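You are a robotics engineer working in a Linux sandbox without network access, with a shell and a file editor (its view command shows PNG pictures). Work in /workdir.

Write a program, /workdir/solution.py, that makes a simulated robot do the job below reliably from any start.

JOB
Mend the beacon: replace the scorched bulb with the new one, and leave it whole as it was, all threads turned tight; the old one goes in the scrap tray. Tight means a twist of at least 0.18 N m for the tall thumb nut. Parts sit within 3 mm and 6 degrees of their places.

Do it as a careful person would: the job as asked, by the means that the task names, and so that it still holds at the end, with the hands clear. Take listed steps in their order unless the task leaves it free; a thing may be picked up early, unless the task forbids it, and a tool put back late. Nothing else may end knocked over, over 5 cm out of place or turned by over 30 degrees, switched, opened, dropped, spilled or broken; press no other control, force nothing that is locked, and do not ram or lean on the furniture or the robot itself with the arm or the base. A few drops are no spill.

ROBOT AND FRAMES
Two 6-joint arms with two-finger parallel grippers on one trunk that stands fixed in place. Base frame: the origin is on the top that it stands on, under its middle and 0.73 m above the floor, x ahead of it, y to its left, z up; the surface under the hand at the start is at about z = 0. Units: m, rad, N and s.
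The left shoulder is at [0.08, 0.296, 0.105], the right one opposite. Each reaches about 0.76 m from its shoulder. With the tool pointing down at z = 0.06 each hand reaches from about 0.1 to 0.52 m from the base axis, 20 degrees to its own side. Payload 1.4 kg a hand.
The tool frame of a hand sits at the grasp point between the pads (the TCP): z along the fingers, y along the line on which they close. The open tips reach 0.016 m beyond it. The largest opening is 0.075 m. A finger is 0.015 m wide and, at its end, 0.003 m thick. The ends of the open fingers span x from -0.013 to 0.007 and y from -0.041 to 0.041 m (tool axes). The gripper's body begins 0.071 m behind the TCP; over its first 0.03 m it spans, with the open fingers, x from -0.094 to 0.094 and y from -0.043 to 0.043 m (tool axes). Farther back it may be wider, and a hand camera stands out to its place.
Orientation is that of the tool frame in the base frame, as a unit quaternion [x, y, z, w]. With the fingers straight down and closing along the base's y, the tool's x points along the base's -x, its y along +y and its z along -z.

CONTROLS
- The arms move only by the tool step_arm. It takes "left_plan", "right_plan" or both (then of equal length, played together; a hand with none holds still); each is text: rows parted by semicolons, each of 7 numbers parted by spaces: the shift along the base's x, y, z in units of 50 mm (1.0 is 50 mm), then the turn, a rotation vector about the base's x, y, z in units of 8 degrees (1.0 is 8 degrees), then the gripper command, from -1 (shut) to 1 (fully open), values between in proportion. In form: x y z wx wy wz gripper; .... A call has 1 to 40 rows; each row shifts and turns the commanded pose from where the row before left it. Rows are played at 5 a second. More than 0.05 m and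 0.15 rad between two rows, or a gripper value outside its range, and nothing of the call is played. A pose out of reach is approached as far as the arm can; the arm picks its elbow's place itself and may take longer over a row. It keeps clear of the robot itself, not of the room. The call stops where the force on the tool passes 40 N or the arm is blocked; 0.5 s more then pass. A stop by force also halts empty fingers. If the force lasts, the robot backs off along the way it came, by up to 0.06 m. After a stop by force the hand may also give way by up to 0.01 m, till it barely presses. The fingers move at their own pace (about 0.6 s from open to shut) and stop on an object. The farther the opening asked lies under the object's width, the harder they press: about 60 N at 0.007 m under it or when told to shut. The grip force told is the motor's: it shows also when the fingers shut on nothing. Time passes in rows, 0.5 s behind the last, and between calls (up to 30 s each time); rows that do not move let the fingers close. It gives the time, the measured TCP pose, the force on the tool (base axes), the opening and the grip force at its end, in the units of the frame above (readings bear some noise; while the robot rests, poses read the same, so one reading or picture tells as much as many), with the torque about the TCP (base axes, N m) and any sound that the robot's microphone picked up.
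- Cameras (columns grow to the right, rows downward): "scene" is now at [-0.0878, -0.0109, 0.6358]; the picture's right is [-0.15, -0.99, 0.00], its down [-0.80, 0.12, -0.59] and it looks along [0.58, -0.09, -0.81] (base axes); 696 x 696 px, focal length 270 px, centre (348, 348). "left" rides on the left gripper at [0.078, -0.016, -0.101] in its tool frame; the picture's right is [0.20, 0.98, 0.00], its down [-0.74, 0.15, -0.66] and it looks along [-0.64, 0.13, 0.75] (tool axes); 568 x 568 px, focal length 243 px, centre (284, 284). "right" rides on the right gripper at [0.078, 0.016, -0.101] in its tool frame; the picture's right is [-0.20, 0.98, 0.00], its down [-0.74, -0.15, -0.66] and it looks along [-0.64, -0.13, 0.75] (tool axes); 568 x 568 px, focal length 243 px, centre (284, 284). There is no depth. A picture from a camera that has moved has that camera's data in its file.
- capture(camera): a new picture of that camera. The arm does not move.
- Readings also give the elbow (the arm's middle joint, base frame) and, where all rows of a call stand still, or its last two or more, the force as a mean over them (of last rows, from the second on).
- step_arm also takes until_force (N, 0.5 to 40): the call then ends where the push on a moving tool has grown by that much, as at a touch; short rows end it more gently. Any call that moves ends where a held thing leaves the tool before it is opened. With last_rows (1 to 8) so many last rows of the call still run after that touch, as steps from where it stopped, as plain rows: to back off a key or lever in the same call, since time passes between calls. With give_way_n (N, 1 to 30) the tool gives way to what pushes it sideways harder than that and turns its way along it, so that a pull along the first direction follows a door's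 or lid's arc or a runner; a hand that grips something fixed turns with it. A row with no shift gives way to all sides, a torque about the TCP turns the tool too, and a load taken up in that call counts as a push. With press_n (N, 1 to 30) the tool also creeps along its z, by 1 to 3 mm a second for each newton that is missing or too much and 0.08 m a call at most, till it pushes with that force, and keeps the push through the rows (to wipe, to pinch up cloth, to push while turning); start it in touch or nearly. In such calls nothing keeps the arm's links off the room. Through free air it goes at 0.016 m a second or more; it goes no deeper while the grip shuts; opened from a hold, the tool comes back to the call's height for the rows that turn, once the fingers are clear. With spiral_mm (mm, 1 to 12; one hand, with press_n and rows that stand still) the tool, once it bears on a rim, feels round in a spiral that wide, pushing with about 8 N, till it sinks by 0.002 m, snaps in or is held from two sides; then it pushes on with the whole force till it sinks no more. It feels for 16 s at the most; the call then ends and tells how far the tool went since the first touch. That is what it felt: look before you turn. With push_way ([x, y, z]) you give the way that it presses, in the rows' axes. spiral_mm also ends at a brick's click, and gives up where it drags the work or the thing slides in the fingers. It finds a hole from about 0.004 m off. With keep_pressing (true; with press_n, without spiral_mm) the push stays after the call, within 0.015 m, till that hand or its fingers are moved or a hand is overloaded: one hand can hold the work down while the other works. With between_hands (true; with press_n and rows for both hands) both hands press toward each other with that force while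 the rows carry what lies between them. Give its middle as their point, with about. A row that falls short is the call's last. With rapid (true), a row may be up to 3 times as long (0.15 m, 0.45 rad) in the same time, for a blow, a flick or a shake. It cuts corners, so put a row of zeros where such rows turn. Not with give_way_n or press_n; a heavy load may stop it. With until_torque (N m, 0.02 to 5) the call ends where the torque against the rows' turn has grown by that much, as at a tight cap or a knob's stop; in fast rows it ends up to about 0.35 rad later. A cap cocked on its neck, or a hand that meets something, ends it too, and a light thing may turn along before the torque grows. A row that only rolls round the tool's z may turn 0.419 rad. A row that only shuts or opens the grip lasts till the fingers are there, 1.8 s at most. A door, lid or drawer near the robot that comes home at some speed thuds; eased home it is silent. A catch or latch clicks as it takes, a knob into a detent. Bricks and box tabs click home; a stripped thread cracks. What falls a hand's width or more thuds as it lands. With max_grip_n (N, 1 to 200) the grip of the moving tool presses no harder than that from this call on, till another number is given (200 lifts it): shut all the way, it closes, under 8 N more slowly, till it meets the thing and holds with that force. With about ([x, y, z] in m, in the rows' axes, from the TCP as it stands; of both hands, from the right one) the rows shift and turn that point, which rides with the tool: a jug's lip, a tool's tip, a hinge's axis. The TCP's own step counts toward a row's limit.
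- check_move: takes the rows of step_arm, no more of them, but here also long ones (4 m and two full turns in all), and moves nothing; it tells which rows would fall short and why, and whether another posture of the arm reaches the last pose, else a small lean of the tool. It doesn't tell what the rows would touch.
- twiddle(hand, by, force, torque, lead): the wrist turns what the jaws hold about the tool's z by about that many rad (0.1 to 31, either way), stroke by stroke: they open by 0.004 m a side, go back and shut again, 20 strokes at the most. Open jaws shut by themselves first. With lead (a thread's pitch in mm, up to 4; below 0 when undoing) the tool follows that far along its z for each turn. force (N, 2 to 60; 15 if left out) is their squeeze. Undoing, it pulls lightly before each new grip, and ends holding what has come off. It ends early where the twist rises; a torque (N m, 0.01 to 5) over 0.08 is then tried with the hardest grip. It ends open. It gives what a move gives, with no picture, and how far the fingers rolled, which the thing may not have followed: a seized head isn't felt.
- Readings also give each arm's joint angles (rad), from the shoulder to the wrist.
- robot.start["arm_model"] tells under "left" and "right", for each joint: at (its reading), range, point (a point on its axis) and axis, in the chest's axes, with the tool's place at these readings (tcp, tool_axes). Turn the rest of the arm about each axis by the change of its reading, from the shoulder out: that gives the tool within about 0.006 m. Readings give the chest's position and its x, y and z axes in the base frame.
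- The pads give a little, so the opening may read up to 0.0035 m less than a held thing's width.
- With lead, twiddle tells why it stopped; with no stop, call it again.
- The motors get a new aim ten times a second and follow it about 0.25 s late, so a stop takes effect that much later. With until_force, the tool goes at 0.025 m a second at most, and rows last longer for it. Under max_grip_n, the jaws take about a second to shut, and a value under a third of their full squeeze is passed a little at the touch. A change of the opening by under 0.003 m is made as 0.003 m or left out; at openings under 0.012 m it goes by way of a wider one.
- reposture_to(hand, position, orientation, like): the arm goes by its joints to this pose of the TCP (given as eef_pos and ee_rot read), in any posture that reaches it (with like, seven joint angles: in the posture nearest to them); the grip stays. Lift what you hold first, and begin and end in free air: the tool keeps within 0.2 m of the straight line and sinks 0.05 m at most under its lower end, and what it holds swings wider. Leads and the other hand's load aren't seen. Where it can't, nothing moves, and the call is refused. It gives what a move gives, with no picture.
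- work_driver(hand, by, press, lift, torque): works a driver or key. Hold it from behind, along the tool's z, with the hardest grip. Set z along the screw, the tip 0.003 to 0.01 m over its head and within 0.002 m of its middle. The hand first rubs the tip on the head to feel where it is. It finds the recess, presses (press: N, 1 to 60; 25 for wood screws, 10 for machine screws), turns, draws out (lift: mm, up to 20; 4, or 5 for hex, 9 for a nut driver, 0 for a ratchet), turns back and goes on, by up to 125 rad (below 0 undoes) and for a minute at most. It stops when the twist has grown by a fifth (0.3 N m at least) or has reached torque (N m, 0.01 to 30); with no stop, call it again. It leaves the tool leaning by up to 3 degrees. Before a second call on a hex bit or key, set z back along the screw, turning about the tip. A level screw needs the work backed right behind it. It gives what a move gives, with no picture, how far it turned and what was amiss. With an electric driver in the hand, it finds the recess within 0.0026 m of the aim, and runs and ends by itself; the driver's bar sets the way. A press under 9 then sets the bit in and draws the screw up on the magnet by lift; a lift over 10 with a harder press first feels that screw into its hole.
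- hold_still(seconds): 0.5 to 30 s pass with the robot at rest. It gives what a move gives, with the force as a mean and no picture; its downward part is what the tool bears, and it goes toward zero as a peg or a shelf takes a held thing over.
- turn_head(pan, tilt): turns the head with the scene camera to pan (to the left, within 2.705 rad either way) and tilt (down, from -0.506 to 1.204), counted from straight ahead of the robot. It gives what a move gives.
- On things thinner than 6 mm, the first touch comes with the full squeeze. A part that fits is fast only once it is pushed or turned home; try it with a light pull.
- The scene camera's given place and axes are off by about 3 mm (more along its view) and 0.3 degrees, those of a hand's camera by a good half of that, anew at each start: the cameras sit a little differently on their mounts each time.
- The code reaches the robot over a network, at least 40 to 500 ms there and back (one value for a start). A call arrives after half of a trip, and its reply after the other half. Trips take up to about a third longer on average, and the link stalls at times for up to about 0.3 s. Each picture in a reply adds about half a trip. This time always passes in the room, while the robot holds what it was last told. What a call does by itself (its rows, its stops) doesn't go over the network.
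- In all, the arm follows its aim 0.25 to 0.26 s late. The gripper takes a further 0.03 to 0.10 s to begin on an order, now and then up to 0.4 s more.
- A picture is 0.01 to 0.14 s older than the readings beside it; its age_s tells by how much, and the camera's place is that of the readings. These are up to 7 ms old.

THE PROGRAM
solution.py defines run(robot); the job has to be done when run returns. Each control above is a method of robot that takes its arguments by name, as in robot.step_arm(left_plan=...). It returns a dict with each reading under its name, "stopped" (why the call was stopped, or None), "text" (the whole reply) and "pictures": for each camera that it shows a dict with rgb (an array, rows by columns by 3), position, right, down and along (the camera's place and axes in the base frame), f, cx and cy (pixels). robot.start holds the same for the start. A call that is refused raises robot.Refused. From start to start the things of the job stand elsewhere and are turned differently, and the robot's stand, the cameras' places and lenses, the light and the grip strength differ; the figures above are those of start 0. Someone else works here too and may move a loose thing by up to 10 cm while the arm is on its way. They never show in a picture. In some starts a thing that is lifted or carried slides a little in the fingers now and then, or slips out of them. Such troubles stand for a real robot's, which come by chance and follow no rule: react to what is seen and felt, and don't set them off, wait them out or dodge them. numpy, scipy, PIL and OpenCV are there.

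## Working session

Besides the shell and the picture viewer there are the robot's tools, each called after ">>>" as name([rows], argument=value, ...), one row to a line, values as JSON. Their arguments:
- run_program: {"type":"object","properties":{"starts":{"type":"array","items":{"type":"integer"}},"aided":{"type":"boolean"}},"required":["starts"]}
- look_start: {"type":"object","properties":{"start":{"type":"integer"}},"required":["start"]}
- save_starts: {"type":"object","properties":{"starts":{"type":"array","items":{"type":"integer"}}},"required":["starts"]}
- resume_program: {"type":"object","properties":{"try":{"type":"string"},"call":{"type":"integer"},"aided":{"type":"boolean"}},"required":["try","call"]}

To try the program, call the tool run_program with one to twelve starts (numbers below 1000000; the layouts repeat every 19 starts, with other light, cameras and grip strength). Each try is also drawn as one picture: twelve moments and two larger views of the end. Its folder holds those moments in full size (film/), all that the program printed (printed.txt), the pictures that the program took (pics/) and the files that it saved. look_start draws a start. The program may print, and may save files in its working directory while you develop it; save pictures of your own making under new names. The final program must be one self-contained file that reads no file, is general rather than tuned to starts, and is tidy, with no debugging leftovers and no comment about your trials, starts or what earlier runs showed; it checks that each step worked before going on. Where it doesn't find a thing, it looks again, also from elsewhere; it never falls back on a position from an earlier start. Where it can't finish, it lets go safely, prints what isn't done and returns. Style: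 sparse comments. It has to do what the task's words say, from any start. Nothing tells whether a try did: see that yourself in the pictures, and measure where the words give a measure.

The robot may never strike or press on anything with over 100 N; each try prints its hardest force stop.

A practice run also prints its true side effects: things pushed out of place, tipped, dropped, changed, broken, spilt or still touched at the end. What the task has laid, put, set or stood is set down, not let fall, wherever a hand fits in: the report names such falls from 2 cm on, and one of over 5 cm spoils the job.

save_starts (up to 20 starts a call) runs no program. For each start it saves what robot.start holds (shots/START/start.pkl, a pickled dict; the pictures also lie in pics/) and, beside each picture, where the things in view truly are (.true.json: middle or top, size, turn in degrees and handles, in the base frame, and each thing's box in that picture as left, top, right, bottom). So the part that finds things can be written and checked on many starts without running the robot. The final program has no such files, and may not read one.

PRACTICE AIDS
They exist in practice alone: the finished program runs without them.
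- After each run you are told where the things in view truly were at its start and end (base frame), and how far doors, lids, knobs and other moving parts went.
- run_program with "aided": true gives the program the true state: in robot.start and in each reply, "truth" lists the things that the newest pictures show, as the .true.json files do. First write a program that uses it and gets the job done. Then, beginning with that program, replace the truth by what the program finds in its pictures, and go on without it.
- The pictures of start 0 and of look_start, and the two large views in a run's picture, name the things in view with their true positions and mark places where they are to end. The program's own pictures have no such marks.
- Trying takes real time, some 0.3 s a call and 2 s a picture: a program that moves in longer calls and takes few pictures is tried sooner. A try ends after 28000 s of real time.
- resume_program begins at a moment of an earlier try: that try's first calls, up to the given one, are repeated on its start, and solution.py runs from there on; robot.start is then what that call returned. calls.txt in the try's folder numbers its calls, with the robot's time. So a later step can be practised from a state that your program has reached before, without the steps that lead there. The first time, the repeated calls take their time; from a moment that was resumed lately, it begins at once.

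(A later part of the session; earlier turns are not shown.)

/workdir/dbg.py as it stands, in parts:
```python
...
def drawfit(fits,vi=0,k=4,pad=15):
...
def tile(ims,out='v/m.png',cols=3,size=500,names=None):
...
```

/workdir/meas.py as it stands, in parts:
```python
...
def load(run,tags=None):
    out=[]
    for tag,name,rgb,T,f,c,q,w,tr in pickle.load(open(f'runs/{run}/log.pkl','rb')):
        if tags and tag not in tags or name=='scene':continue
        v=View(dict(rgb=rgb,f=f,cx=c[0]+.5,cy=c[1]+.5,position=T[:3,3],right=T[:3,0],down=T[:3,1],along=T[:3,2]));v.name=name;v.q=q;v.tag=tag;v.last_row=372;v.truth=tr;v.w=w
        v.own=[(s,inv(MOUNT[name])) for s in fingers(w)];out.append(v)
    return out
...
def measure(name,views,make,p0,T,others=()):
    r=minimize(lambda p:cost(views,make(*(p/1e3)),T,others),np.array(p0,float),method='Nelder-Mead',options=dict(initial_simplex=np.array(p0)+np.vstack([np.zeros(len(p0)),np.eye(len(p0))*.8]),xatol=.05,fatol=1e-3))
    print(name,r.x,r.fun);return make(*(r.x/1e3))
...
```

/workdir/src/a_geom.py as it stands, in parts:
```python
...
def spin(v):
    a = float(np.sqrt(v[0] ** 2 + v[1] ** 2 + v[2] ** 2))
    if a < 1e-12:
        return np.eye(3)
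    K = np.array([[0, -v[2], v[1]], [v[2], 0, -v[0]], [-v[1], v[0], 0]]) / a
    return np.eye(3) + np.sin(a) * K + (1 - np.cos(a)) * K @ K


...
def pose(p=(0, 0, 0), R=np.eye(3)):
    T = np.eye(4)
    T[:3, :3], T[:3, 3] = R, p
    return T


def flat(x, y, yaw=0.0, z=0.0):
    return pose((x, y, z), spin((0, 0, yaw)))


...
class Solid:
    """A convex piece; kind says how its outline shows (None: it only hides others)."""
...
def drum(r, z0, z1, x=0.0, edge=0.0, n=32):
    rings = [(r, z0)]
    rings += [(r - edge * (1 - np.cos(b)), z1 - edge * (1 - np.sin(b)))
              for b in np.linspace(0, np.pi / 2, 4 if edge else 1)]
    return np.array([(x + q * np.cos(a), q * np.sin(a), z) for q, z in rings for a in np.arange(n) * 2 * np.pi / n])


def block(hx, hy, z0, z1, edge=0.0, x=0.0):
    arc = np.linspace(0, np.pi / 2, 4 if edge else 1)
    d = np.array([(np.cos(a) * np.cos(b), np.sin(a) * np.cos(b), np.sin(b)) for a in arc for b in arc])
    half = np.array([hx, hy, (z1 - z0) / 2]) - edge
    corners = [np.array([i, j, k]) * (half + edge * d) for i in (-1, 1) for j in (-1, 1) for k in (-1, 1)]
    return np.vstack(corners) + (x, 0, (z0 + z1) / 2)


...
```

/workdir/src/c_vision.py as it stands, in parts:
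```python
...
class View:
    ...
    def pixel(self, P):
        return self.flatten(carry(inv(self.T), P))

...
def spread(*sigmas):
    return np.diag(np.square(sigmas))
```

```bash
cd /workdir && cat dbg.py meas.py rect.py mont.py solution.py && ls runs state && python -c "
import json
for n in (2,4):
    d=json.load(open(f'shots/{n}/pics/000_scene.true.json'))
    for t in d['things']: print(t)
    print()
" && cat runs/007_start2/printed.txt | head -60
```

```text
import cv2,numpy as np
def drawfit(fits,vi=0,k=4,pad=15):
    fits=fits if isinstance(fits,list) else [fits]
    v=fits[0].views[vi];ms=[f.marks[vi] for f in fits]
    uv=np.vstack([m[2]-m[4][:,None]*m[1] for m in ms]);w=np.concatenate([m[3] for m in ms]);r=np.concatenate([m[4] for m in ms])
    if len(uv)==0: return v.rgb[::-1,::-1]
    lo=np.maximum(uv.min(0).astype(int)-pad,0);hi=uv.max(0).astype(int)+pad
    im=cv2.resize(v.rgb[lo[1]:hi[1],lo[0]:hi[0]],None,fx=k,fy=k,interpolation=cv2.INTER_CUBIC)
    for u,ww,rr in zip(uv,w,r):
        cv2.circle(im,tuple(((u-lo+.5)*k).astype(int)),1,(0,255,0) if ww>0.2 and abs(rr)<0.9 else (0,80,255),-1)
    return im if getattr(v,'name','')=='scene' else im[::-1,::-1]
def tile(ims,out='v/m.png',cols=3,size=500,names=None):
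    cols=min(cols,len(ims))
    W=np.zeros((size*((len(ims)+cols-1)//cols),size*cols,3),np.uint8)
    for i,im in enumerate(ims):
        f=size/max(im.shape[:2]);im=cv2.resize(np.ascontiguousarray(im),None,fx=f,fy=f,interpolation=cv2.INTER_AREA if f<1 else cv2.INTER_CUBIC)[:size,:size].copy()
        if names: cv2.putText(im,str(names[i]),(3,14),0,0.5,(255,255,0))
        W[i//cols*size:i//cols*size+im.shape[0],i%cols*size:i%cols*size+im.shape[1]]=im
    cv2.imwrite(out,W[...,::-1])
from devlib import *
from scipy.optimize import minimize
def load(run,tags=None):
    out=[]
    for tag,name,rgb,T,f,c,q,w,tr in pickle.load(open(f'runs/{run}/log.pkl','rb')):
        if tags and tag not in tags or name=='scene':continue
        v=View(dict(rgb=rgb,f=f,cx=c[0]+.5,cy=c[1]+.5,position=T[:3,3],right=T[:3,0],down=T[:3,1],along=T[:3,2]));v.name=name;v.q=q;v.tag=tag;v.last_row=372;v.truth=tr;v.w=w
        v.own=[(s,inv(MOUNT[name])) for s in fingers(w)];out.append(v)
    return out
def cost(views,shape,T,others=()):
    c=0;n=0
    for v in views:
        P,nn,kind,piece=outline(v,shape,T,others,step=1.5)
        d,w=nearest_edges(v,v.pixel(carry(T,P)),nn,kind,2.5)
        c+=(w*np.exp(-(d/.7)**2)).sum();n+=len(d)
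    return -c/max(n,1)
def measure(name,views,make,p0,T,others=()):
    r=minimize(lambda p:cost(views,make(*(p/1e3)),T,others),np.array(p0,float),method='Nelder-Mead',options=dict(initial_simplex=np.array(p0)+np.vstack([np.zeros(len(p0)),np.eye(len(p0))*.8]),xatol=.05,fatol=1e-3))
    print(name,r.x,r.fun);return make(*(r.x/1e3))
if __name__=='__main__':
    g,_=unmark(type('R',(),dict(start=0,Refused=0)),'h');B=g.cal.beacon()
    VL=load('010_start2',('lens','at lens'));VD=load('011_start2',('diffuser','at diff'));VB=load('011_start2',('bulb','at bulb'));VS=load('011_start2',('bulb up','diff up'))
    S=spread(.0007,.0007,.0007,.003,.003,.003)
    old=[Solid(drum(.01,.041,.068,edge=.003),'dark'),Solid(drum(.0115,.028,.037),'dark')]
    for V,sh in((VL,BASE+moved(LENS,pose((0,0,.028)))),(VD,BASE),(VB,BASE+old),(VS,BASE)):
        for v in V:
            f=Fit([v],sh,B,S);print(v.tag,f.count,round(f.share,2),f.off*U);v.T=B@inv(f.T)@v.T
    A=VL+VD+VB+VS
    col=measure('collar',A,lambda r,h:[Solid(drum(r,.028,h,x=x),'any') for x in(STUD,-STUD)],[10,32],B)
    st=measure('stud',A,lambda r,h:[Solid(drum(r,.032,h,x=x,edge=.001),'any') for x in(STUD,-STUD)],[3,46],B)
    ring=measure('ring',VB+VS,lambda r,h:[Solid(drum(r,.028,h),'any')],[19.5,33],B,[(s,B) for s in old])
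    so=measure('socket',VS[-1:]+VB,lambda r,h:[Solid(drum(r,.028,h),'dark')],[11.5,37],B,[(old[0],B)])
    ob=measure('old',VB,lambda r,h,e:[Solid(drum(r,.041,h,edge=abs(e)),'dark')],[10,68,3],B,[(old[1],B)])
    df=measure('diff',VD,lambda r,h,e:[Solid(drum(r,.028,h,edge=abs(e)),'any')],[16.5,75,3],B)
    le=measure('lens',VL,lambda r,h,e,r2,h2:[Solid(drum(r,.032,h,edge=abs(e)),'red'),Solid(drum(r2,.028,h2),'red')],[23,82,5,29,32],B)
    S0=spread(*[1e-6]*6)
    tile([drawfit(Fit([v],BASE+col+st+x,B,S0,reaches=(2,))) for v,x in((VL[1],le),(VL[3],le),(VD[0],df),(VD[3],df),(VB[1],ob+so+ring),(VS[-1],so+ring))],cols=3,size=640)
from devlib import *
def rect(v,x0=-.15,x1=.75,y0=-.6,y1=.6,res=.002,z=0):
    X,Y=np.meshgrid(np.arange(x1,x0,-res),np.arange(y1,y0,-res),indexing='ij')
    uv=v.pixel(np.dstack([X,Y,X*0+z])).astype(np.float32)
    im=cv2.remap(v.rgb,uv[...,0],uv[...,1],cv2.INTER_CUBIC)
    for x in np.arange(-.1,x1,.1):
        for y in np.arange(-.5,y1,.1):
            cv2.circle(im,(int((y1-y)/res),int((x1-x)/res)),2 if abs(x)+abs(y)>.01 else 4,(0,255,0),-1)
    return im
if __name__=='__main__':
    ims=[];S=[int(a) for a in sys.argv[1:]]
    for s in S:
        st=pickle.load(open(f'shots/{s}/start.pkl','rb'));v=View(st['pictures']['scene']);im=rect(v)
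        for h in HANDS:
            p=st[h+'_eef_pos'];cv2.circle(im,(int((.6-p[1])/.002),int((.75-p[0])/.002)),5,(255,0,0),-1);print(s,h,p,st[h+'_joint angles'])
        ims.append(im)
    tile(ims,cols=3,size=600,names=S)
import sys
from PIL import Image, ImageDraw
def mont(files,out,cols=3,scale=1,crop=None,rot=False):
    ims=[]
    for f in files:
        im=Image.open(f).convert('RGB')
        if crop: im=im.crop(crop)
        if rot: im=im.rotate(180)
        im=im.resize((int(im.width*scale),int(im.height*scale)),Image.LANCZOS)
        ImageDraw.Draw(im).text((3,3),f.split('/')[-1],fill=(255,255,0))
        ims.append(im)
    w=max(i.width for i in ims);h=max(i.height for i in ims)
    cols=min(cols,len(ims))
    W=Image.new('RGB',(w*cols,h*((len(ims)+cols-1)//cols)))
    for i,im in enumerate(ims): W.paste(im,((i%cols)*w,(i//cols)*h))
    W.save(out)
if __name__=='__main__':
    import argparse
    a=argparse.ArgumentParser();a.add_argument('files',nargs='+');a.add_argument('-o',default='v/m.png');a.add_argument('-c',type=int,default=3);a.add_argument('-s',type=float,default=1);a.add_argument('--crop');a.add_argument('-r',action='store_true')
    x=a.parse_args();mont(x.files,x.o,x.c,x.s,tuple(map(int,x.crop.split(','))) if x.crop else None,x.r)
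import sys; sys.path.insert(0,'/workdir')
from exp import *
def run(robot):
    g,_=unmark(robot,'h');cal=g.cal;h='right';B=cal.beacon();c=B[:3,3];x=X(g);go=x.go;g.lead[h]*=0
    ch=g.chain[h];gr=g.grip[h]
    def ok(T):
        q=ch.solve(T)
        if ch.margin(q)<0:return 'ik'
        r=g.call('check_move',right_plan=plan_text(g,h,[ch.solve(raised(T,.05)) if ch.margin(ch.solve(raised(T,.05)))>0 else q,q]));t=r['text']
        return 'ok' if 'every row' in t else t.split('(')[1].split(';')[0][7:]+t.split('short by')[1][:8]
    for yaw,xs in ((np.pi/2,(.06,.07,.08)),(np.pi,(.11,.12,.13,.14,.15)),(0,(.11,.12,.13,.14,.15))):
        for X_ in xs: print('pole',round(yaw,2),X_,ok(pose((X_,0,.03),facing(yaw if yaw else 1e-3+0.0))) if yaw!=np.pi else ok(pose((X_,0,.03),facing(3.1))))
    for z in (.02,.07):
      for dh in (0,.8,1.57):
        print('foot',z,dh,[(r,ok(pose((.06+r*np.cos(.8),-.3+r*np.sin(.8),z),facing(.8+dh)))) for r in (.12,.14,.16,.18)])
    K=pinch((.35,-.19,.004+.0138+.02),facing(.4),0)
    go(h,pose((.28,-.1,.13),facing(.6,.1)));x.look(h,'tray');go(h,raised(K,.06));x.look(h,'tray');x.park(h,K);print(things(g,'scorched'))
    go(h,pose((.3,-.15,.13),facing(.6,.1)))
    for yaw,d in ((1.05,(0,0,.11)),(2.2,(0,0,.11)),(2.9,(0,0,.11)),(2.95,(0,0,.07))):
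        go(h,pose(np.array((.161,-.115,0))+d,facing(yaw)));x.look(h,'new')
    mark(g,'l')
runs:
002_start2
003_start2
004_start11
004_start5
005_start2
006_start8
007_start2
008_start2
009_start2
010_start2
011_start2
012_start2
013_start2
014_start2
015_start2
016_start2
017_start2
018_start2

state:
a.pkl
b.pkl
c.pkl
d.pkl
e.pkl
f.pkl
g.pkl
h.pkl
i.pkl
j.pkl
k.pkl
l.pkl
{'name': 'red lens', 'centre': [0.24, 0.01, 0.055], 'size': [0.058, 0.058, 0.054], 'yaw': -90.0, 'tilt': 0, 'foot_top_z': [0.028, 0.082], 'box': [315, 359, 339, 389]}
{'name': 'wire guard', 'centre': [0.24, 0.01, 0.067], 'size': [0.148, 0.062, 0.071], 'yaw': -90.0, 'tilt': 0, 'foot_top_z': [0.032, 0.103], 'box': [293, 357, 363, 393]}
{'name': 'new bulb', 'centre': [0.161, -0.125, 0.01], 'size': [0.02, 0.02, 0.04], 'yaw': -11.0, 'tilt': 90, 'foot_top_z': [0.0, 0.02], 'box': [390, 403, 400, 424]}
{'name': 'tall thumb nut', 'centre': [0.24, 0.074, 0.049], 'size': [0.026, 0.026, 0.028], 'yaw': -90.0, 'tilt': 0, 'foot_top_z': [0.035, 0.063], 'box': [290, 369, 303, 384]}
{'name': 'tall thumb nut', 'centre': [0.24, -0.054, 0.049], 'size': [0.026, 0.026, 0.028], 'yaw': -90.0, 'tilt': 0, 'foot_top_z': [0.035, 0.063], 'box': [351, 365, 364, 380]}
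{'name': 'scrap tray inside', 'top': [0.35, -0.19, 0.004], 'size': [0.108, 0.078], 'yaw': -90.0}
{'name': 'standby battery', 'centre': [0.34, 0.405, 0.029], 'size': [0.024, 0.097, 0.057], 'yaw': -90.0, 'tilt': 0, 'foot_top_z': [0.0, 0.057], 'box': [137, 330, 170, 378]}
{'name': 'scrap tray', 'centre': [0.35, -0.19, 0.013], 'size': [0.12, 0.09, 0.026], 'yaw': -90.0, 'tilt': 0, 'foot_top_z': [0.0, 0.026], 'box': [382, 319, 438, 357]}
{'name': 'standby battery', 'centre': [0.34, 0.465, 0.029], 'size': [0.024, 0.097, 0.057], 'yaw': -90.0, 'tilt': 0, 'foot_top_z': [0.0, 0.057], 'box': [129, 332, 145, 365]}
{'name': 'red clamp bar', 'centre': [0.225, 0.425, 0.005], 'size': [0.123, 0.018, 0.01], 'yaw': -90.0, 'tilt': 0, 'foot_top_z': [0.0, 0.01], 'box': [153, 398, 167, 408]}
{'name': 'clear fuse cover', 'centre': [0.135, 0.43, 0.015], 'size': [0.084, 0.038, 0.031], 'yaw': -90.0, 'tilt': 0, 'foot_top_z': [0.0, 0.031], 'box': [86, 434, 116, 459]}
{'name': 'leaflet', 'centre': [0.516, -0.007, 0.133], 'size': [0.42, 0.193, 0.265], 'yaw': -89.0, 'tilt': 0, 'foot_top_z': [0.0, 0.265], 'box': [224, 186, 420, 328]}
{'name': 'brass thumb nut', 'centre': [0.135, 0.53, 0.009], 'size': [0.026, 0.026, 0.018], 'yaw': 90.0, 'tilt': 0, 'foot_top_z': [0.0, 0.018], 'box': [55, 442, 75, 458]}
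{'name': 'brass thumb nut', 'centre': [0.135, 0.59, 0.009], 'size': [0.026, 0.026, 0.018], 'yaw': 90.0, 'tilt': 0, 'foot_top_z': [0.0, 0.018], 'box': [23, 444, 43, 460]}
{'name': 'leaflet', 'centre': [0.529, 0.7, 0.133], 'size': [0.42, 0.193, 0.265], 'yaw': -90.0, 'tilt': 0, 'foot_top_z': [0.0, 0.265], 'box': [0, 198, 149, 338]}

{'name': 'red lens', 'centre': [0.163, 0.106, 0.055], 'size': [0.058, 0.058, 0.054], 'yaw': -45.0, 'tilt': 0, 'foot_top_z': [0.028, 0.082], 'box': [273, 348, 305, 384]}
{'name': 'wire guard', 'centre': [0.163, 0.106, 0.067], 'size': [0.148, 0.062, 0.071], 'yaw': -45.0, 'tilt': 0, 'foot_top_z': [0.032, 0.103], 'box': [259, 344, 325, 402]}
{'name': 'new bulb', 'centre': [0.084, 0.043, 0.01], 'size': [0.02, 0.02, 0.04], 'yaw': 72.0, 'tilt': 90, 'foot_top_z': [0.0, 0.02], 'box': [312, 410, 337, 426]}
{'name': 'tall thumb nut', 'centre': [0.117, 0.151, 0.049], 'size': [0.026, 0.026, 0.028], 'yaw': -45.0, 'tilt': 0, 'foot_top_z': [0.035, 0.063], 'box': [252, 382, 269, 398]}
{'name': 'tall thumb nut', 'centre': [0.208, 0.061, 0.049], 'size': [0.026, 0.026, 0.028], 'yaw': -45.0, 'tilt': 0, 'foot_top_z': [0.035, 0.063], 'box': [309, 336, 324, 353]}
{'name': 'scrap tray inside', 'top': [0.382, 0.042, 0.004], 'size': [0.108, 0.078], 'yaw': -45.0}
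{'name': 'leaflet', 'centre': [0.351, 0.301, 0.133], 'size': [0.42, 0.193, 0.265], 'yaw': -45.0, 'tilt': 0, 'foot_top_z': [0.0, 0.265], 'box': [0, 117, 313, 377]}
{'name': 'scrap tray', 'centre': [0.382, 0.042, 0.013], 'size': [0.12, 0.09, 0.026], 'yaw': -45.0, 'tilt': 0, 'foot_top_z': [0.0, 0.026], 'box': [297, 253, 364, 312]}

see True 283 0.82 [-0.26  0.14  0.05  0.08  0.05  0.01]
see True 317 0.75 [-0.81 -0.3   0.02 -0.02  0.16 -0.08]
see True 367 0.86 [ 0.57  0.53  0.13  0.09 -0.18  0.08]
see True 270 0.76 [-0.58 -0.04  0.01  0.01  0.06 -0.12]
see True 282 0.83 [ 0.4  -0.02  0.1  -0.04 -0.05  0.  ]
see True 374 0.87 [ 0.51 -0.25  0.07 -0.04 -0.09  0.04]
see True 310 0.74 [-0.89  0.8   0.42  0.12  0.12  0.2 ]
see True 283 0.79 [ 0.02 -0.22  0.09 -0.01  0.01 -0.01]
see True 423 0.75 [-0.33  1.07  1.09  0.33 -0.03  0.17]
see True 411 0.76 [ 0.43  0.48 -0.04  0.15 -0.07 -0.15]
see True 396 0.61 [ 0.76 -0.16  0.36  0.2  -0.03 -0.13]
[-0.13 -0.16 -1.37 -0.01  0.08 -0.15] [ 0.47  0.15 -0.24  0.28 -0.25  0.38]
see True 420 0.63 [ 0.77 -0.18 -0.02  0.08  0.1  -0.22]
MARK a call 35 007_start2
grip 0.0249 31.9 [-0.96  0.07  0.84 -0.12  0.33  0.18] [ 0.9 -1.9  1.1] [0.11, 0.01, 0.05]
  turn 0.0249 [-0.9   0.24  0.68 -0.13  0.04 -0.61] [-1.6 -2.5 -0.2] [-0.07, 0.18, -0.08] None 59.8
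  turn 0.0249 [-1.12 -0.1   0.46 -0.08  0.35 -0.57] [-0.5 -1.8  0. ] [-0.05, 0.08, -0.06] None 61.5
  turn 0.0249 [-1.04  0.48  0.37  0.05  0.03 -0.78] [-0.8 -2.3  0.7] [0.0, 0.08, -0.08] None 63.1
  turn 0.0249 [-1.34  0.34  0.71  0.18 -0.14 -0.36] [0.9 1.  0.8] [-0.05, 0.09, -0.05] None 64.7
[('tall thumb nut', [0.24, 0.074, 0.049], -90.0, 0), ('tall thumb nut', [0.24, -0.054, 0.049], -10.0, 0)]
grip 0.0249 26.7 [-1.25  0.37 -1.36 -0.31  0.46  0.18] [-1.3 -1.4  0. ] [0.11, 0.04, 0.02]
  turn 0.0249 [-1.76  0.14 -1.17 -0.1   0.29 -0.7 ] [-0.5 -1.1  0.4] [-0.14, 0.01, -0.04] None 74.3
[('tall thumb nut', [0.24, 0.074, 0.049], -90.0, 0), ('tall thumb nut', [0.24, -0.054, 0.049], 68.0, 0)]
grip 0.0246 25.6 [-0.76  0.18 -0.88 -0.02  0.27  0.12] [0.5 0.  0.4] [-0.15, 0.11, 0.01]
  turn 0.0246 [-1.67  0.04 -0.99  0.27  0.1  -0.82] [ 1.5  0.9 -0.1] [-0.14, 0.05, -0.01] None 84.2
[('tall thumb nut', [0.24, 0.074, 0.049], -90.0, 0), ('tall thumb nut', [0.24, -0.054, 0.049], 147.0, 0)]
grip 0.0252 26.0 [-1.06  0.78 -1.76 -0.18  0.65  0.11] [-0.4 -1.  -0.5] [0.1, -0.06, 0.02]
  turn 0.0252 [-1.94 -0.35 -1.85 -0.23  0.52 -0.36] [-1.4 -2.5  0.8] [0.04, -0.02, -0.11] None 94.1
[('tall thumb nut', [0.24, 0.074, 0.049], -90.0, 0), ('tall thumb nut', [0.24, -0.054, 0.05], -134.0, 0)]
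grip 0.0252 25.8 [-1.25  1.37 -1.39 -0.12  0.33  0.18] [-0.3  0.2  0.1] [-0.06, 0.12, 0.05]
  turn 0.0249 [-2.66 -0.25 -1.76  0.02  0.3  -0.7 ] [-1.4 -2.2  0.2] [-0.06, 0.1, 0.01] None 103.9
[('tall thumb nut', [0.24, 0.074, 0.049], -90.0, 0), ('tall thumb nut', [0.24, -0.054, 0.05], -56.0, 0)]
grip 0.0249 26.2 [-0.36  0.58 -1.57 -0.24  0.56  0.02] [3.  2.5 1.5] [0.06, -0.12, -0.08]
  turn 0.0249 [-2.27 -0.36 -1.44 -0.36  0.62 -0.82] [-0.5 -2.9  0.4] [-0.09, 0.0, -0.08] None 113.6
[('tall thumb nut', [0.24, 0.074, 0.049], -90.0, 0), ('tall thumb nut', [0.24, -0.054, 0.05], 23.0, 0)]
grip 0.0252 25.6 [-1.35  0.78 -1.78 -0.05  0.43  0.12] [0.5 0.6 0.4] [0.03, 0.01, 0.06]
  turn 0.0252 [-1.96 -0.16 -1.77  0.02  0.31 -0.7 ] [-0.7 -0.8  0.1] [-0.12, 0.02, -0.01] None 123.3
[('tall thumb nut', [0.24, 0.074, 0.049], -90.0, 0), ('tall thumb nut', [0.24, -0.054, 0.05], 102.0, 0)]
grip 0.0249 26.8 [-1.15  0.47 -2.26 -0.31  0.46  0.28] [ 0.1 -1.3 -0.1] [0.1, 0.07, 0.03]
  turn 0.0249 [-1.56 -0.16 -2.18  0.05 -0.04 -0.7 ] [-2.  -2.   0.1] [-0.24, 0.08, -0.06] None 133.0
[('tall thumb nut', [0.24, 0.074, 0.049], -90.0, 0), ('tall thumb nut', [0.24, -0.054, 0.051], -179.0, 0)]
MARK b call 78 007_start2
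```

```bash
cd /workdir && python mont.py shots/0/pics/000_scene.png shots/2/pics/000_scene.png shots/4/pics/000_scene.png shots/7/pics/000_scene.png -o v/m.png -c 2 -s 1
```

```text
(no output)
```

View /workdir/v/m.png

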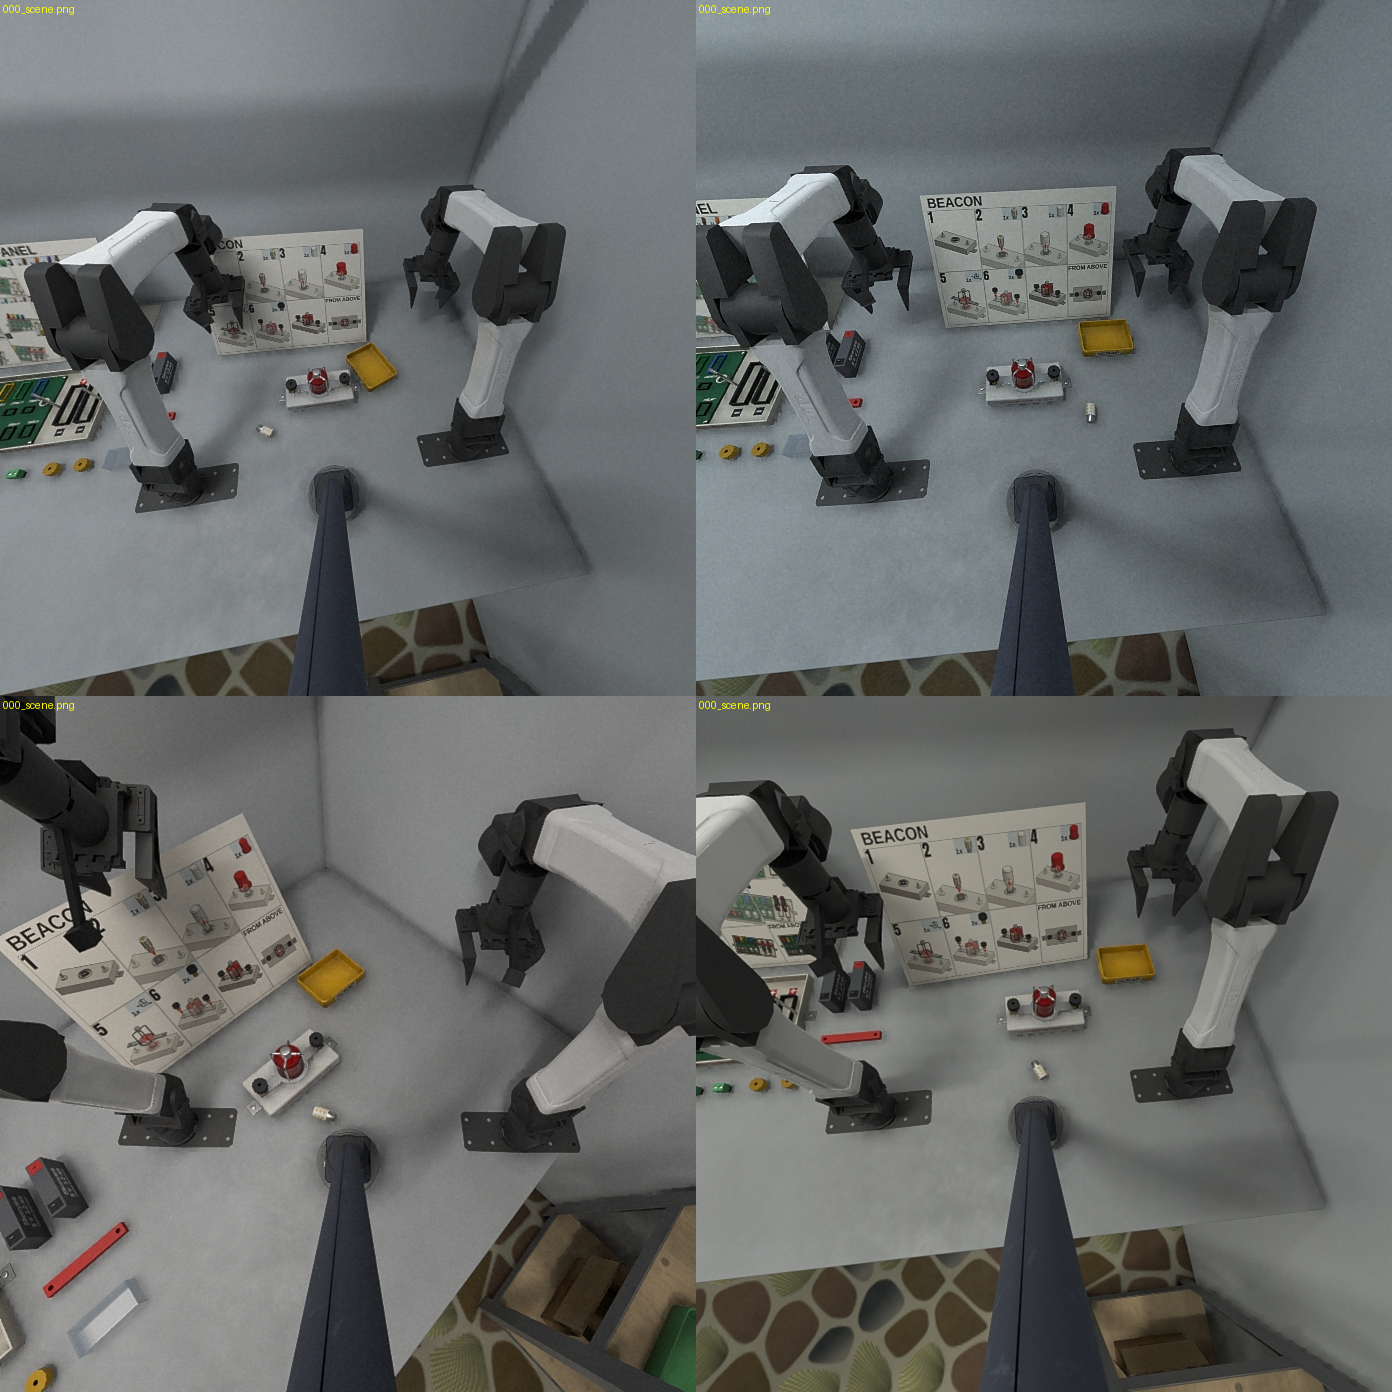

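```bash
cd /workdir && python -c "
import json,pickle,numpy as np
for n in range(19):
    d=json.load(open(f'shots/{n}/pics/000_scene.true.json'))
    T={}
    for t in d['things']: T.setdefault(t['name'],[]).append(t)
    st=pickle.load(open(f'shots/{n}/start.pkl','rb'))
    f=lambda k:(T[k][0]['centre'][:2],T[k][0]['yaw']) if k in T else None
    lf=min(T['leaflet'],key=lambda t:abs(t['centre'][1]-T['red lens'][0]['centre'][1]))
    print(n,'B',f('red lens'),'bulb',f('new bulb'),'tray',f('scrap tray'),'leaf',lf['centre'][:2],lf['yaw'],'head',st['head pan, tilt'], np.round(st['left_eef_pos'],2),np.round(st['right_eef_pos'],2))
"; ls runs/003_start2 runs/005_start2 runs/006_start8 runs/004_start5; cat dev.py
```

```text
0 B ([0.24, 0.01], -90.0) bulb ([0.155, 0.144], -122.0) tray ([0.29, -0.131], -157.0) leaf [0.481, 0.07] -92.0 head [-0.15, 0.944] [0.39 0.22 0.13] [ 0.39 -0.3   0.12]
1 B ([0.29, 0.01], -90.0) bulb ([0.205, 0.045], 131.0) tray ([0.266, -0.147], 168.0) leaf [0.488, 0.026] -91.0 head [-0.251, 1.161] [0.39 0.3  0.13] [ 0.4  -0.3   0.13]
2 B ([0.24, 0.01], -90.0) bulb ([0.161, -0.125], -11.0) tray ([0.35, -0.19], -90.0) leaf [0.516, -0.007] -89.0 head [-0.079, 0.97] [0.4  0.3  0.12] [ 0.4  -0.3   0.12]
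3 B ([0.163, 0.106], -45.0) bulb ([0.29, 0.156], 176.0) tray ([0.382, 0.042], -45.0) leaf [0.39, 0.268] -47.0 head [0.494, 1.079] [0.31 0.3  0.29] [ 0.29 -0.24  0.15]
4 B ([0.163, 0.106], -45.0) bulb ([0.084, 0.043], 72.0) tray ([0.382, 0.042], -45.0) leaf [0.351, 0.301] -45.0 head [0.019, 1.093] [0.31 0.3  0.29] [ 0.3  -0.24  0.13]
5 B ([0.34, 0.01], -90.0) bulb ([0.169, 0.005], 11.0) tray ([0.45, -0.19], -90.0) leaf [0.626, 0.041] -91.0 head [-0.093, 1.089] [0.4  0.3  0.11] [ 0.4  -0.3   0.12]
6 B ([0.29, 0.01], -90.0) bulb ([0.235, 0.061], 101.0) tray ([0.4, -0.19], -90.0) leaf [0.529, 0.112] -77.0 head [-0.028, 0.833] [0.39 0.22 0.13] [ 0.4  -0.3   0.12]
7 B ([0.24, -0.04], -90.0) bulb ([0.111, -0.016], -155.0) tray ([0.35, -0.24], -90.0) leaf [0.459, 0.06] -85.0 head [-0.106, 1.159] [0.3  0.3  0.15] [ 0.4  -0.3   0.12]
8 B ([0.24, 0.01], -90.0) bulb ([0.331, 0.21], -94.0) tray ([0.35, -0.19], -90.0) leaf [0.529, 0.01] -90.0 head [-0.068, 0.977] [0.4  0.3  0.12] [ 0.4  -0.3   0.12]
9 B ([0.24, 0.01], -90.0) bulb ([0.134, 0.185], -110.0) tray ([0.35, -0.19], -90.0) leaf [0.411, 0.138] -95.0 head [0.077, 1.079] [0.3  0.3  0.13] [ 0.4  -0.3   0.12]
10 B ([0.24, 0.01], -90.0) bulb ([0.137, -0.07], 115.0) tray ([0.35, -0.19], -90.0) leaf [0.516, -0.042] -88.0 head [0.054, 1.114] [0.4  0.3  0.11] [ 0.4  -0.3   0.12]
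11 B ([0.34, 0.01], -90.0) bulb ([0.092, 0.041], 46.0) tray ([0.45, -0.19], -90.0) leaf [0.614, 0.03] -88.0 head [-0.016, 1.018] [0.4  0.3  0.12] [ 0.4  -0.3   0.13]
12 B ([0.24, 0.01], -90.0) bulb ([0.115, -0.052], 66.0) tray ([0.35, -0.19], -90.0) leaf [0.519, -0.009] -92.0 head [-0.22, 1.005] [0.4  0.3  0.12] [ 0.4  -0.3   0.12]
13 B ([0.24, 0.01], -90.0) bulb ([0.294, 0.186], 130.0) tray ([0.35, -0.19], -90.0) leaf [0.521, 0.015] -91.0 head [0.066, 0.831] [0.4  0.3  0.12] [ 0.4  -0.3   0.12]
14 B ([0.24, 0.01], -90.0) bulb ([0.281, 0.209], -10.0) tray ([0.35, -0.19], -90.0) leaf [0.514, -0.023] -91.0 head [-0.079, 1.026] [0.4  0.3  0.12] [ 0.4  -0.3   0.12]
15 B ([0.29, -0.09], -90.0) bulb ([0.091, 0.104], -23.0) tray ([0.4, -0.29], -90.0) leaf [0.572, -0.076] -90.0 head [-0.223, 1.182] [0.4  0.3  0.12] [ 0.4  -0.3   0.12]
16 B ([0.24, 0.01], -90.0) bulb ([0.37, -0.015], 175.0) tray ([0.35, -0.19], -90.0) leaf [0.522, 0.046] -89.0 head [-0.084, 0.995] [0.4  0.3  0.12] [ 0.4  -0.3   0.12]
17 B ([0.34, -0.04], -90.0) bulb ([0.432, -0.029], 85.0) tray ([0.45, -0.24], -90.0) leaf [0.617, -0.049] -91.0 head [-0.026, 0.829] [0.4  0.3  0.12] [ 0.4  -0.3   0.12]
18 B ([0.24, 0.01], -90.0) bulb ([0.168, 0.071], 33.0) tray ([0.35, -0.19], -90.0) leaf [0.429, 0.119] -89.0 head [0.136, 0.869] [0.3  0.3  0.15] [ 0.39 -0.3   0.12]
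runs/003_start2:
calls.txt
film
film.png
log.pkl
pics
printed.txt
solution.py

runs/004_start5:
calls.txt
film
film.png
log.pkl
pics
printed.txt
solution.py

runs/005_start2:
calls.txt
film
film.png
pics
printed.txt
solution.py

runs/006_start8:
calls.txt
film
film.png
pics
printed.txt
solution.py
import numpy as np, os, pickle, time, sys
sys.path.insert(0,'/workdir')
from kin import *
def Rz(a): return rv([0,0,a])
def Ry(a): return rv([0,a,0])
def Rx(a): return rv([a,0,0])
BASE={'left':np.array([0.06,0.3]),'right':np.array([0.06,-0.3])}
class D:
    def __init__(s,robot):
        s.b=robot; s.r=robot.start; s.log=[]; s.g={'left':1,'right':1}
    def pose(s,h):
        r=s.r; return np.array(r[h+'_eef_pos']), Rot.from_quat(r[h+'_ee_rot']).as_matrix()
    def ori(s,h,p,tilt=0,roll=0,side=0):
        d=np.array(p[:2])-BASE[h]; a=np.arctan2(d[1],d[0])
        return Rz(a)@Ry(-tilt)@Rx(side)@Rz(roll)@DOWN
    def go(s,h,p,R,g=None,v=0.03,hold=0,**k):
        if g is not None: s.g[h]=g
        p0,R0=s.pose(h)
        d=np.array(p)-p0; w=Rot.from_matrix(R@R0.T).as_rotvec()
        n=int(max(np.linalg.norm(d)/v,np.linalg.norm(w)/0.12))+1
        row=' '.join('%.4f'%v for v in list(d/n/0.05)+list(w/n/np.radians(8))+[s.g[h]])
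        r=s.b.step_arm(**{h+'_plan':';'.join([row]*n+['0 0 0 0 0 0 %f'%s.g[h]]*hold)},**k)
        s.r=r
        p1,R1=s.pose(h)
        print('go',h,np.round(p,4),'err',np.round(p1-p,4),np.round(np.degrees(Rot.from_matrix(R1@R.T).as_rotvec()),2),r['stopped'],r['t'],'F',r[h+'_contact_force'],r[h+'_gripper_width'],[k for k in r if 'reach' in k])
        return r
    def snap(s,c,tag=''):
        r=s.b.capture(camera=c)
        s.log.append(dict(cam=c,tag=tag,pic=r['pictures'][c],r={k:v for k,v in s.r.items() if k not in('pictures',)},truth=r.get('truth')))
        return r['pictures'][c]
    def save(s): pickle.dump(dict(log=s.log,start={k:v for k,v in s.b.start.items() if k!='pictures'}),open('log.pkl','wb'))
```

```bash
cd /workdir && cat > t0.py <<'E'
from meas import *
V=load('018_start2',('new','parked','tray'))
ims=[]
for v in V:
    print(v.tag,[(t['name'],t.get('centre')) for t in v.truth if 'centre' in t and t['name'] not in('leaflet',)][:9])
    if v.tag=='new':
        u=v.pixel(np.array([.161,-.125,.01])).astype(int);ims.append(v.rgb[max(0,u[1]-50):u[1]+50,max(0,u[0]-50):u[0]+50][::-1,::-1])
    else: ims.append(v.rgb[::-1,::-1])
tile(ims,cols=4,size=450)
E
python t0.py
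```

```text
tray [('clear diffuser', [0.271, -0.104, 0.024]), ('red lens', [0.146, -0.181, 0.027]), ('wire guard', [0.201, -0.264, 0.036]), ('new bulb', [0.161, -0.125, 0.01]), ('tall thumb nut', [0.24, 0.169, 0.014]), ('tall thumb nut', [0.241, -0.169, 0.014]), ('scorched bulb', [0.279, -0.095, 0.115]), ('scrap tray', [0.35, -0.19, 0.013]), ('standby battery', [0.34, 0.405, 0.029])]
tray [('clear diffuser', [0.271, -0.104, 0.024]), ('red lens', [0.146, -0.181, 0.027]), ('wire guard', [0.201, -0.264, 0.036]), ('new bulb', [0.161, -0.125, 0.01]), ('tall thumb nut', [0.24, 0.169, 0.014]), ('tall thumb nut', [0.241, -0.169, 0.014]), ('scorched bulb', [0.348, -0.186, 0.085]), ('scrap tray', [0.35, -0.19, 0.013]), ('standby battery', [0.34, 0.405, 0.029])]
parked [('clear diffuser', [0.271, -0.104, 0.024]), ('red lens', [0.146, -0.181, 0.027]), ('wire guard', [0.201, -0.264, 0.036]), ('new bulb', [0.161, -0.125, 0.01]), ('tall thumb nut', [0.24, 0.169, 0.014]), ('tall thumb nut', [0.241, -0.169, 0.014]), ('scorched bulb', [0.351, -0.186, 0.024]), ('scrap tray', [0.35, -0.19, 0.013]), ('standby battery', [0.34, 0.405, 0.029])]
new [('clear diffuser', [0.271, -0.104, 0.024]), ('red lens', [0.146, -0.181, 0.027]), ('wire guard', [0.201, -0.264, 0.036]), ('new bulb', [0.161, -0.125, 0.01]), ('tall thumb nut', [0.24, 0.169, 0.014]), ('tall thumb nut', [0.241, -0.169, 0.014]), ('scorched bulb', [0.351, -0.186, 0.024]), ('standby battery', [0.34, 0.405, 0.029]), ('red clamp bar', [0.225, 0.425, 0.005])]
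new [('clear diffuser', [0.271, -0.104, 0.024]), ('red lens', [0.146, -0.181, 0.027]), ('wire guard', [0.201, -0.264, 0.036]), ('new bulb', [0.161, -0.125, 0.01]), ('tall thumb nut', [0.24, 0.169, 0.014]), ('tall thumb nut', [0.241, -0.169, 0.014]), ('scorched bulb', [0.351, -0.186, 0.024]), ('standby battery', [0.34, 0.405, 0.029]), ('red clamp bar', [0.225, 0.425, 0.005])]
new [('clear diffuser', [0.271, -0.104, 0.024]), ('red lens', [0.146, -0.181, 0.027]), ('wire guard', [0.201, -0.264, 0.036]), ('new bulb', [0.161, -0.125, 0.01]), ('tall thumb nut', [0.24, 0.169, 0.014]), ('tall thumb nut', [0.241, -0.169, 0.014]), ('scorched bulb', [0.351, -0.186, 0.024]), ('standby battery', [0.34, 0.405, 0.029]), ('red clamp bar', [0.225, 0.425, 0.005])]
new [('clear diffuser', [0.271, -0.104, 0.024]), ('red lens', [0.146, -0.181, 0.027]), ('wire guard', [0.201, -0.264, 0.036]), ('new bulb', [0.161, -0.125, 0.01]), ('tall thumb nut', [0.24, 0.169, 0.014]), ('tall thumb nut', [0.241, -0.169, 0.014]), ('scorched bulb', [0.351, -0.186, 0.024]), ('standby battery', [0.34, 0.405, 0.029]), ('scrap tray', [0.35, -0.19, 0.013])]
```

View /workdir/v/m.png

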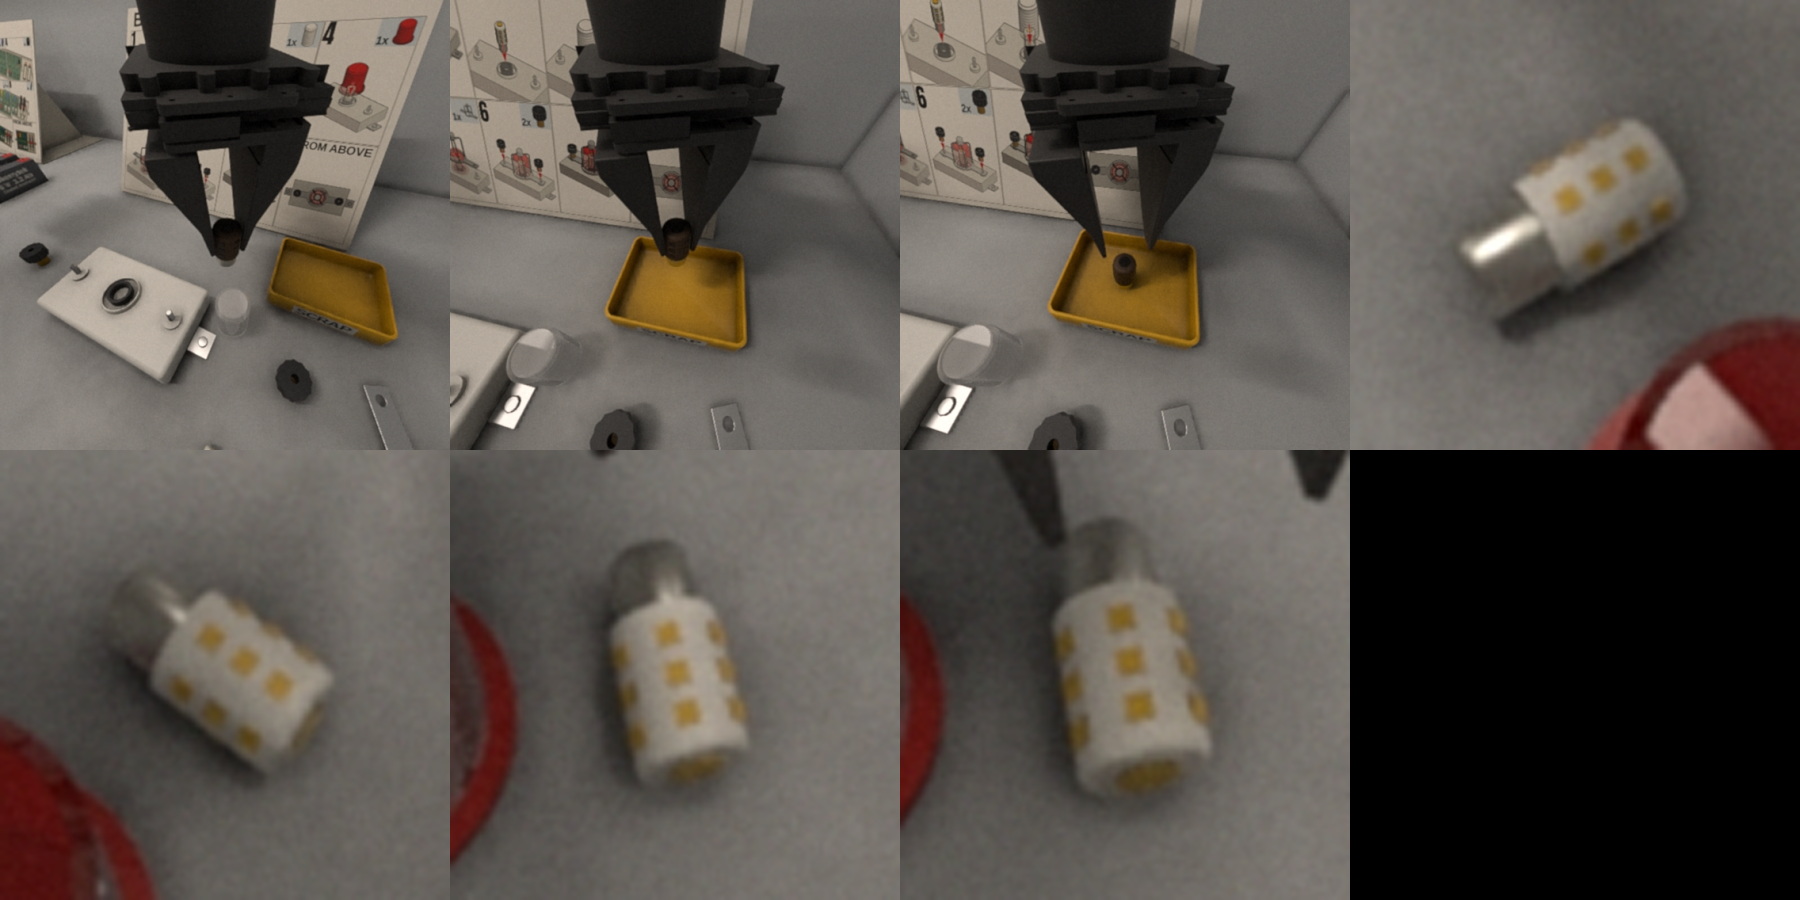

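```bash
cd /workdir && cat > t0.py <<'E'
from meas import *
V=load('018_start2',('new',))
def mk(r,z0,z1,e,rc,zc=0): return [Solid(drum(r,z0,z1,edge=abs(e)),'warm'),Solid(drum(rc,zc,z0),'any')]
sh=mk(.01,.014,.04,.002,.0075)
T=flat(.161,-.125,np.radians(169),.01)@pose(R=spin((0,np.pi/2,0)))@pose((0,0,-.02))
S=spread(.002,.002,.002,.05,.05,.001)
fs=[]
for it in range(2):
  for v in V:
    f=Fit([v],sh,T,S);print(f.count,f.share,f.off*U)
    v.T=T@inv(f.T)@v.T
  sh=measure('bulb',V,mk,[10,14,40,2,7.5,0.],T)
tile([drawfit(Fit([v],sh,T,S),k=8) for v in V],cols=4,size=400)
V=load('018_start2',('tray','parked'))
T=flat(.35,-.19,-np.pi/2)
def tr(hx,hy,h,e): return [Solid(np.vstack([block(hx,hy,-.02,.02,abs(e))*(1,1,0)+(0,0,z) for z in(0,h)]),'warm')]
sh=tr(.06,.045,.026,.005)
for v in V:
    f=Fit([v],sh,T,spread(.003,.003,.002,.01,.01,.03));print(f.count,f.share,f.off*U);v.T=T@inv(f.T)@v.T
measure('tray',V,tr,[60,45,26,5],T)
E
python t0.py
```

```text
36 0.5454545454545454 [ 0.01 -1.63 -0.15  0.66  0.31  0.  ]
21 0.3230769230769231 [-1.26  1.18  1.83  4.18 -0.86  0.  ]
29 0.4461538461538462 [ 0.09 -0.31  2.31 -0.22  0.18  0.  ]
31 0.41333333333333333 [-0.37 -1.59 -1.73  0.06 -1.68  0.  ]
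bulb [10.14 14.04 40.08  2.2   7.49  0.09] -0.31401769974347155
36 0.5454545454545454 [ 0.15  0.01 -1.59 -0.23 -1.62  0.  ]
26 0.4126984126984127 [-1.    1.18 -0.31  3.29 -0.24  0.  ]
32 0.5 [ 0.81  0.    0.45 -0.08  0.81  0.  ]
36 0.4931506849315068 [-0.82  0.17 -0.39 -0.44 -1.4  -0.  ]
bulb [10.2  13.82 40.03  2.14  7.53  0.23] -0.34284243678633036
77 0.7403846153846154 [ 1.66 -1.92 -0.81  0.13 -0.31 -0.35]
113 0.8188405797101449 [ 3.53  1.84 -8.45  0.23 -0.97 -0.32]
126 0.875 [ 3.13  0.64 -7.69  0.03 -1.22 -0.33]
tray [60.02 45.26 25.82  5.55] -0.4853594892261917
```

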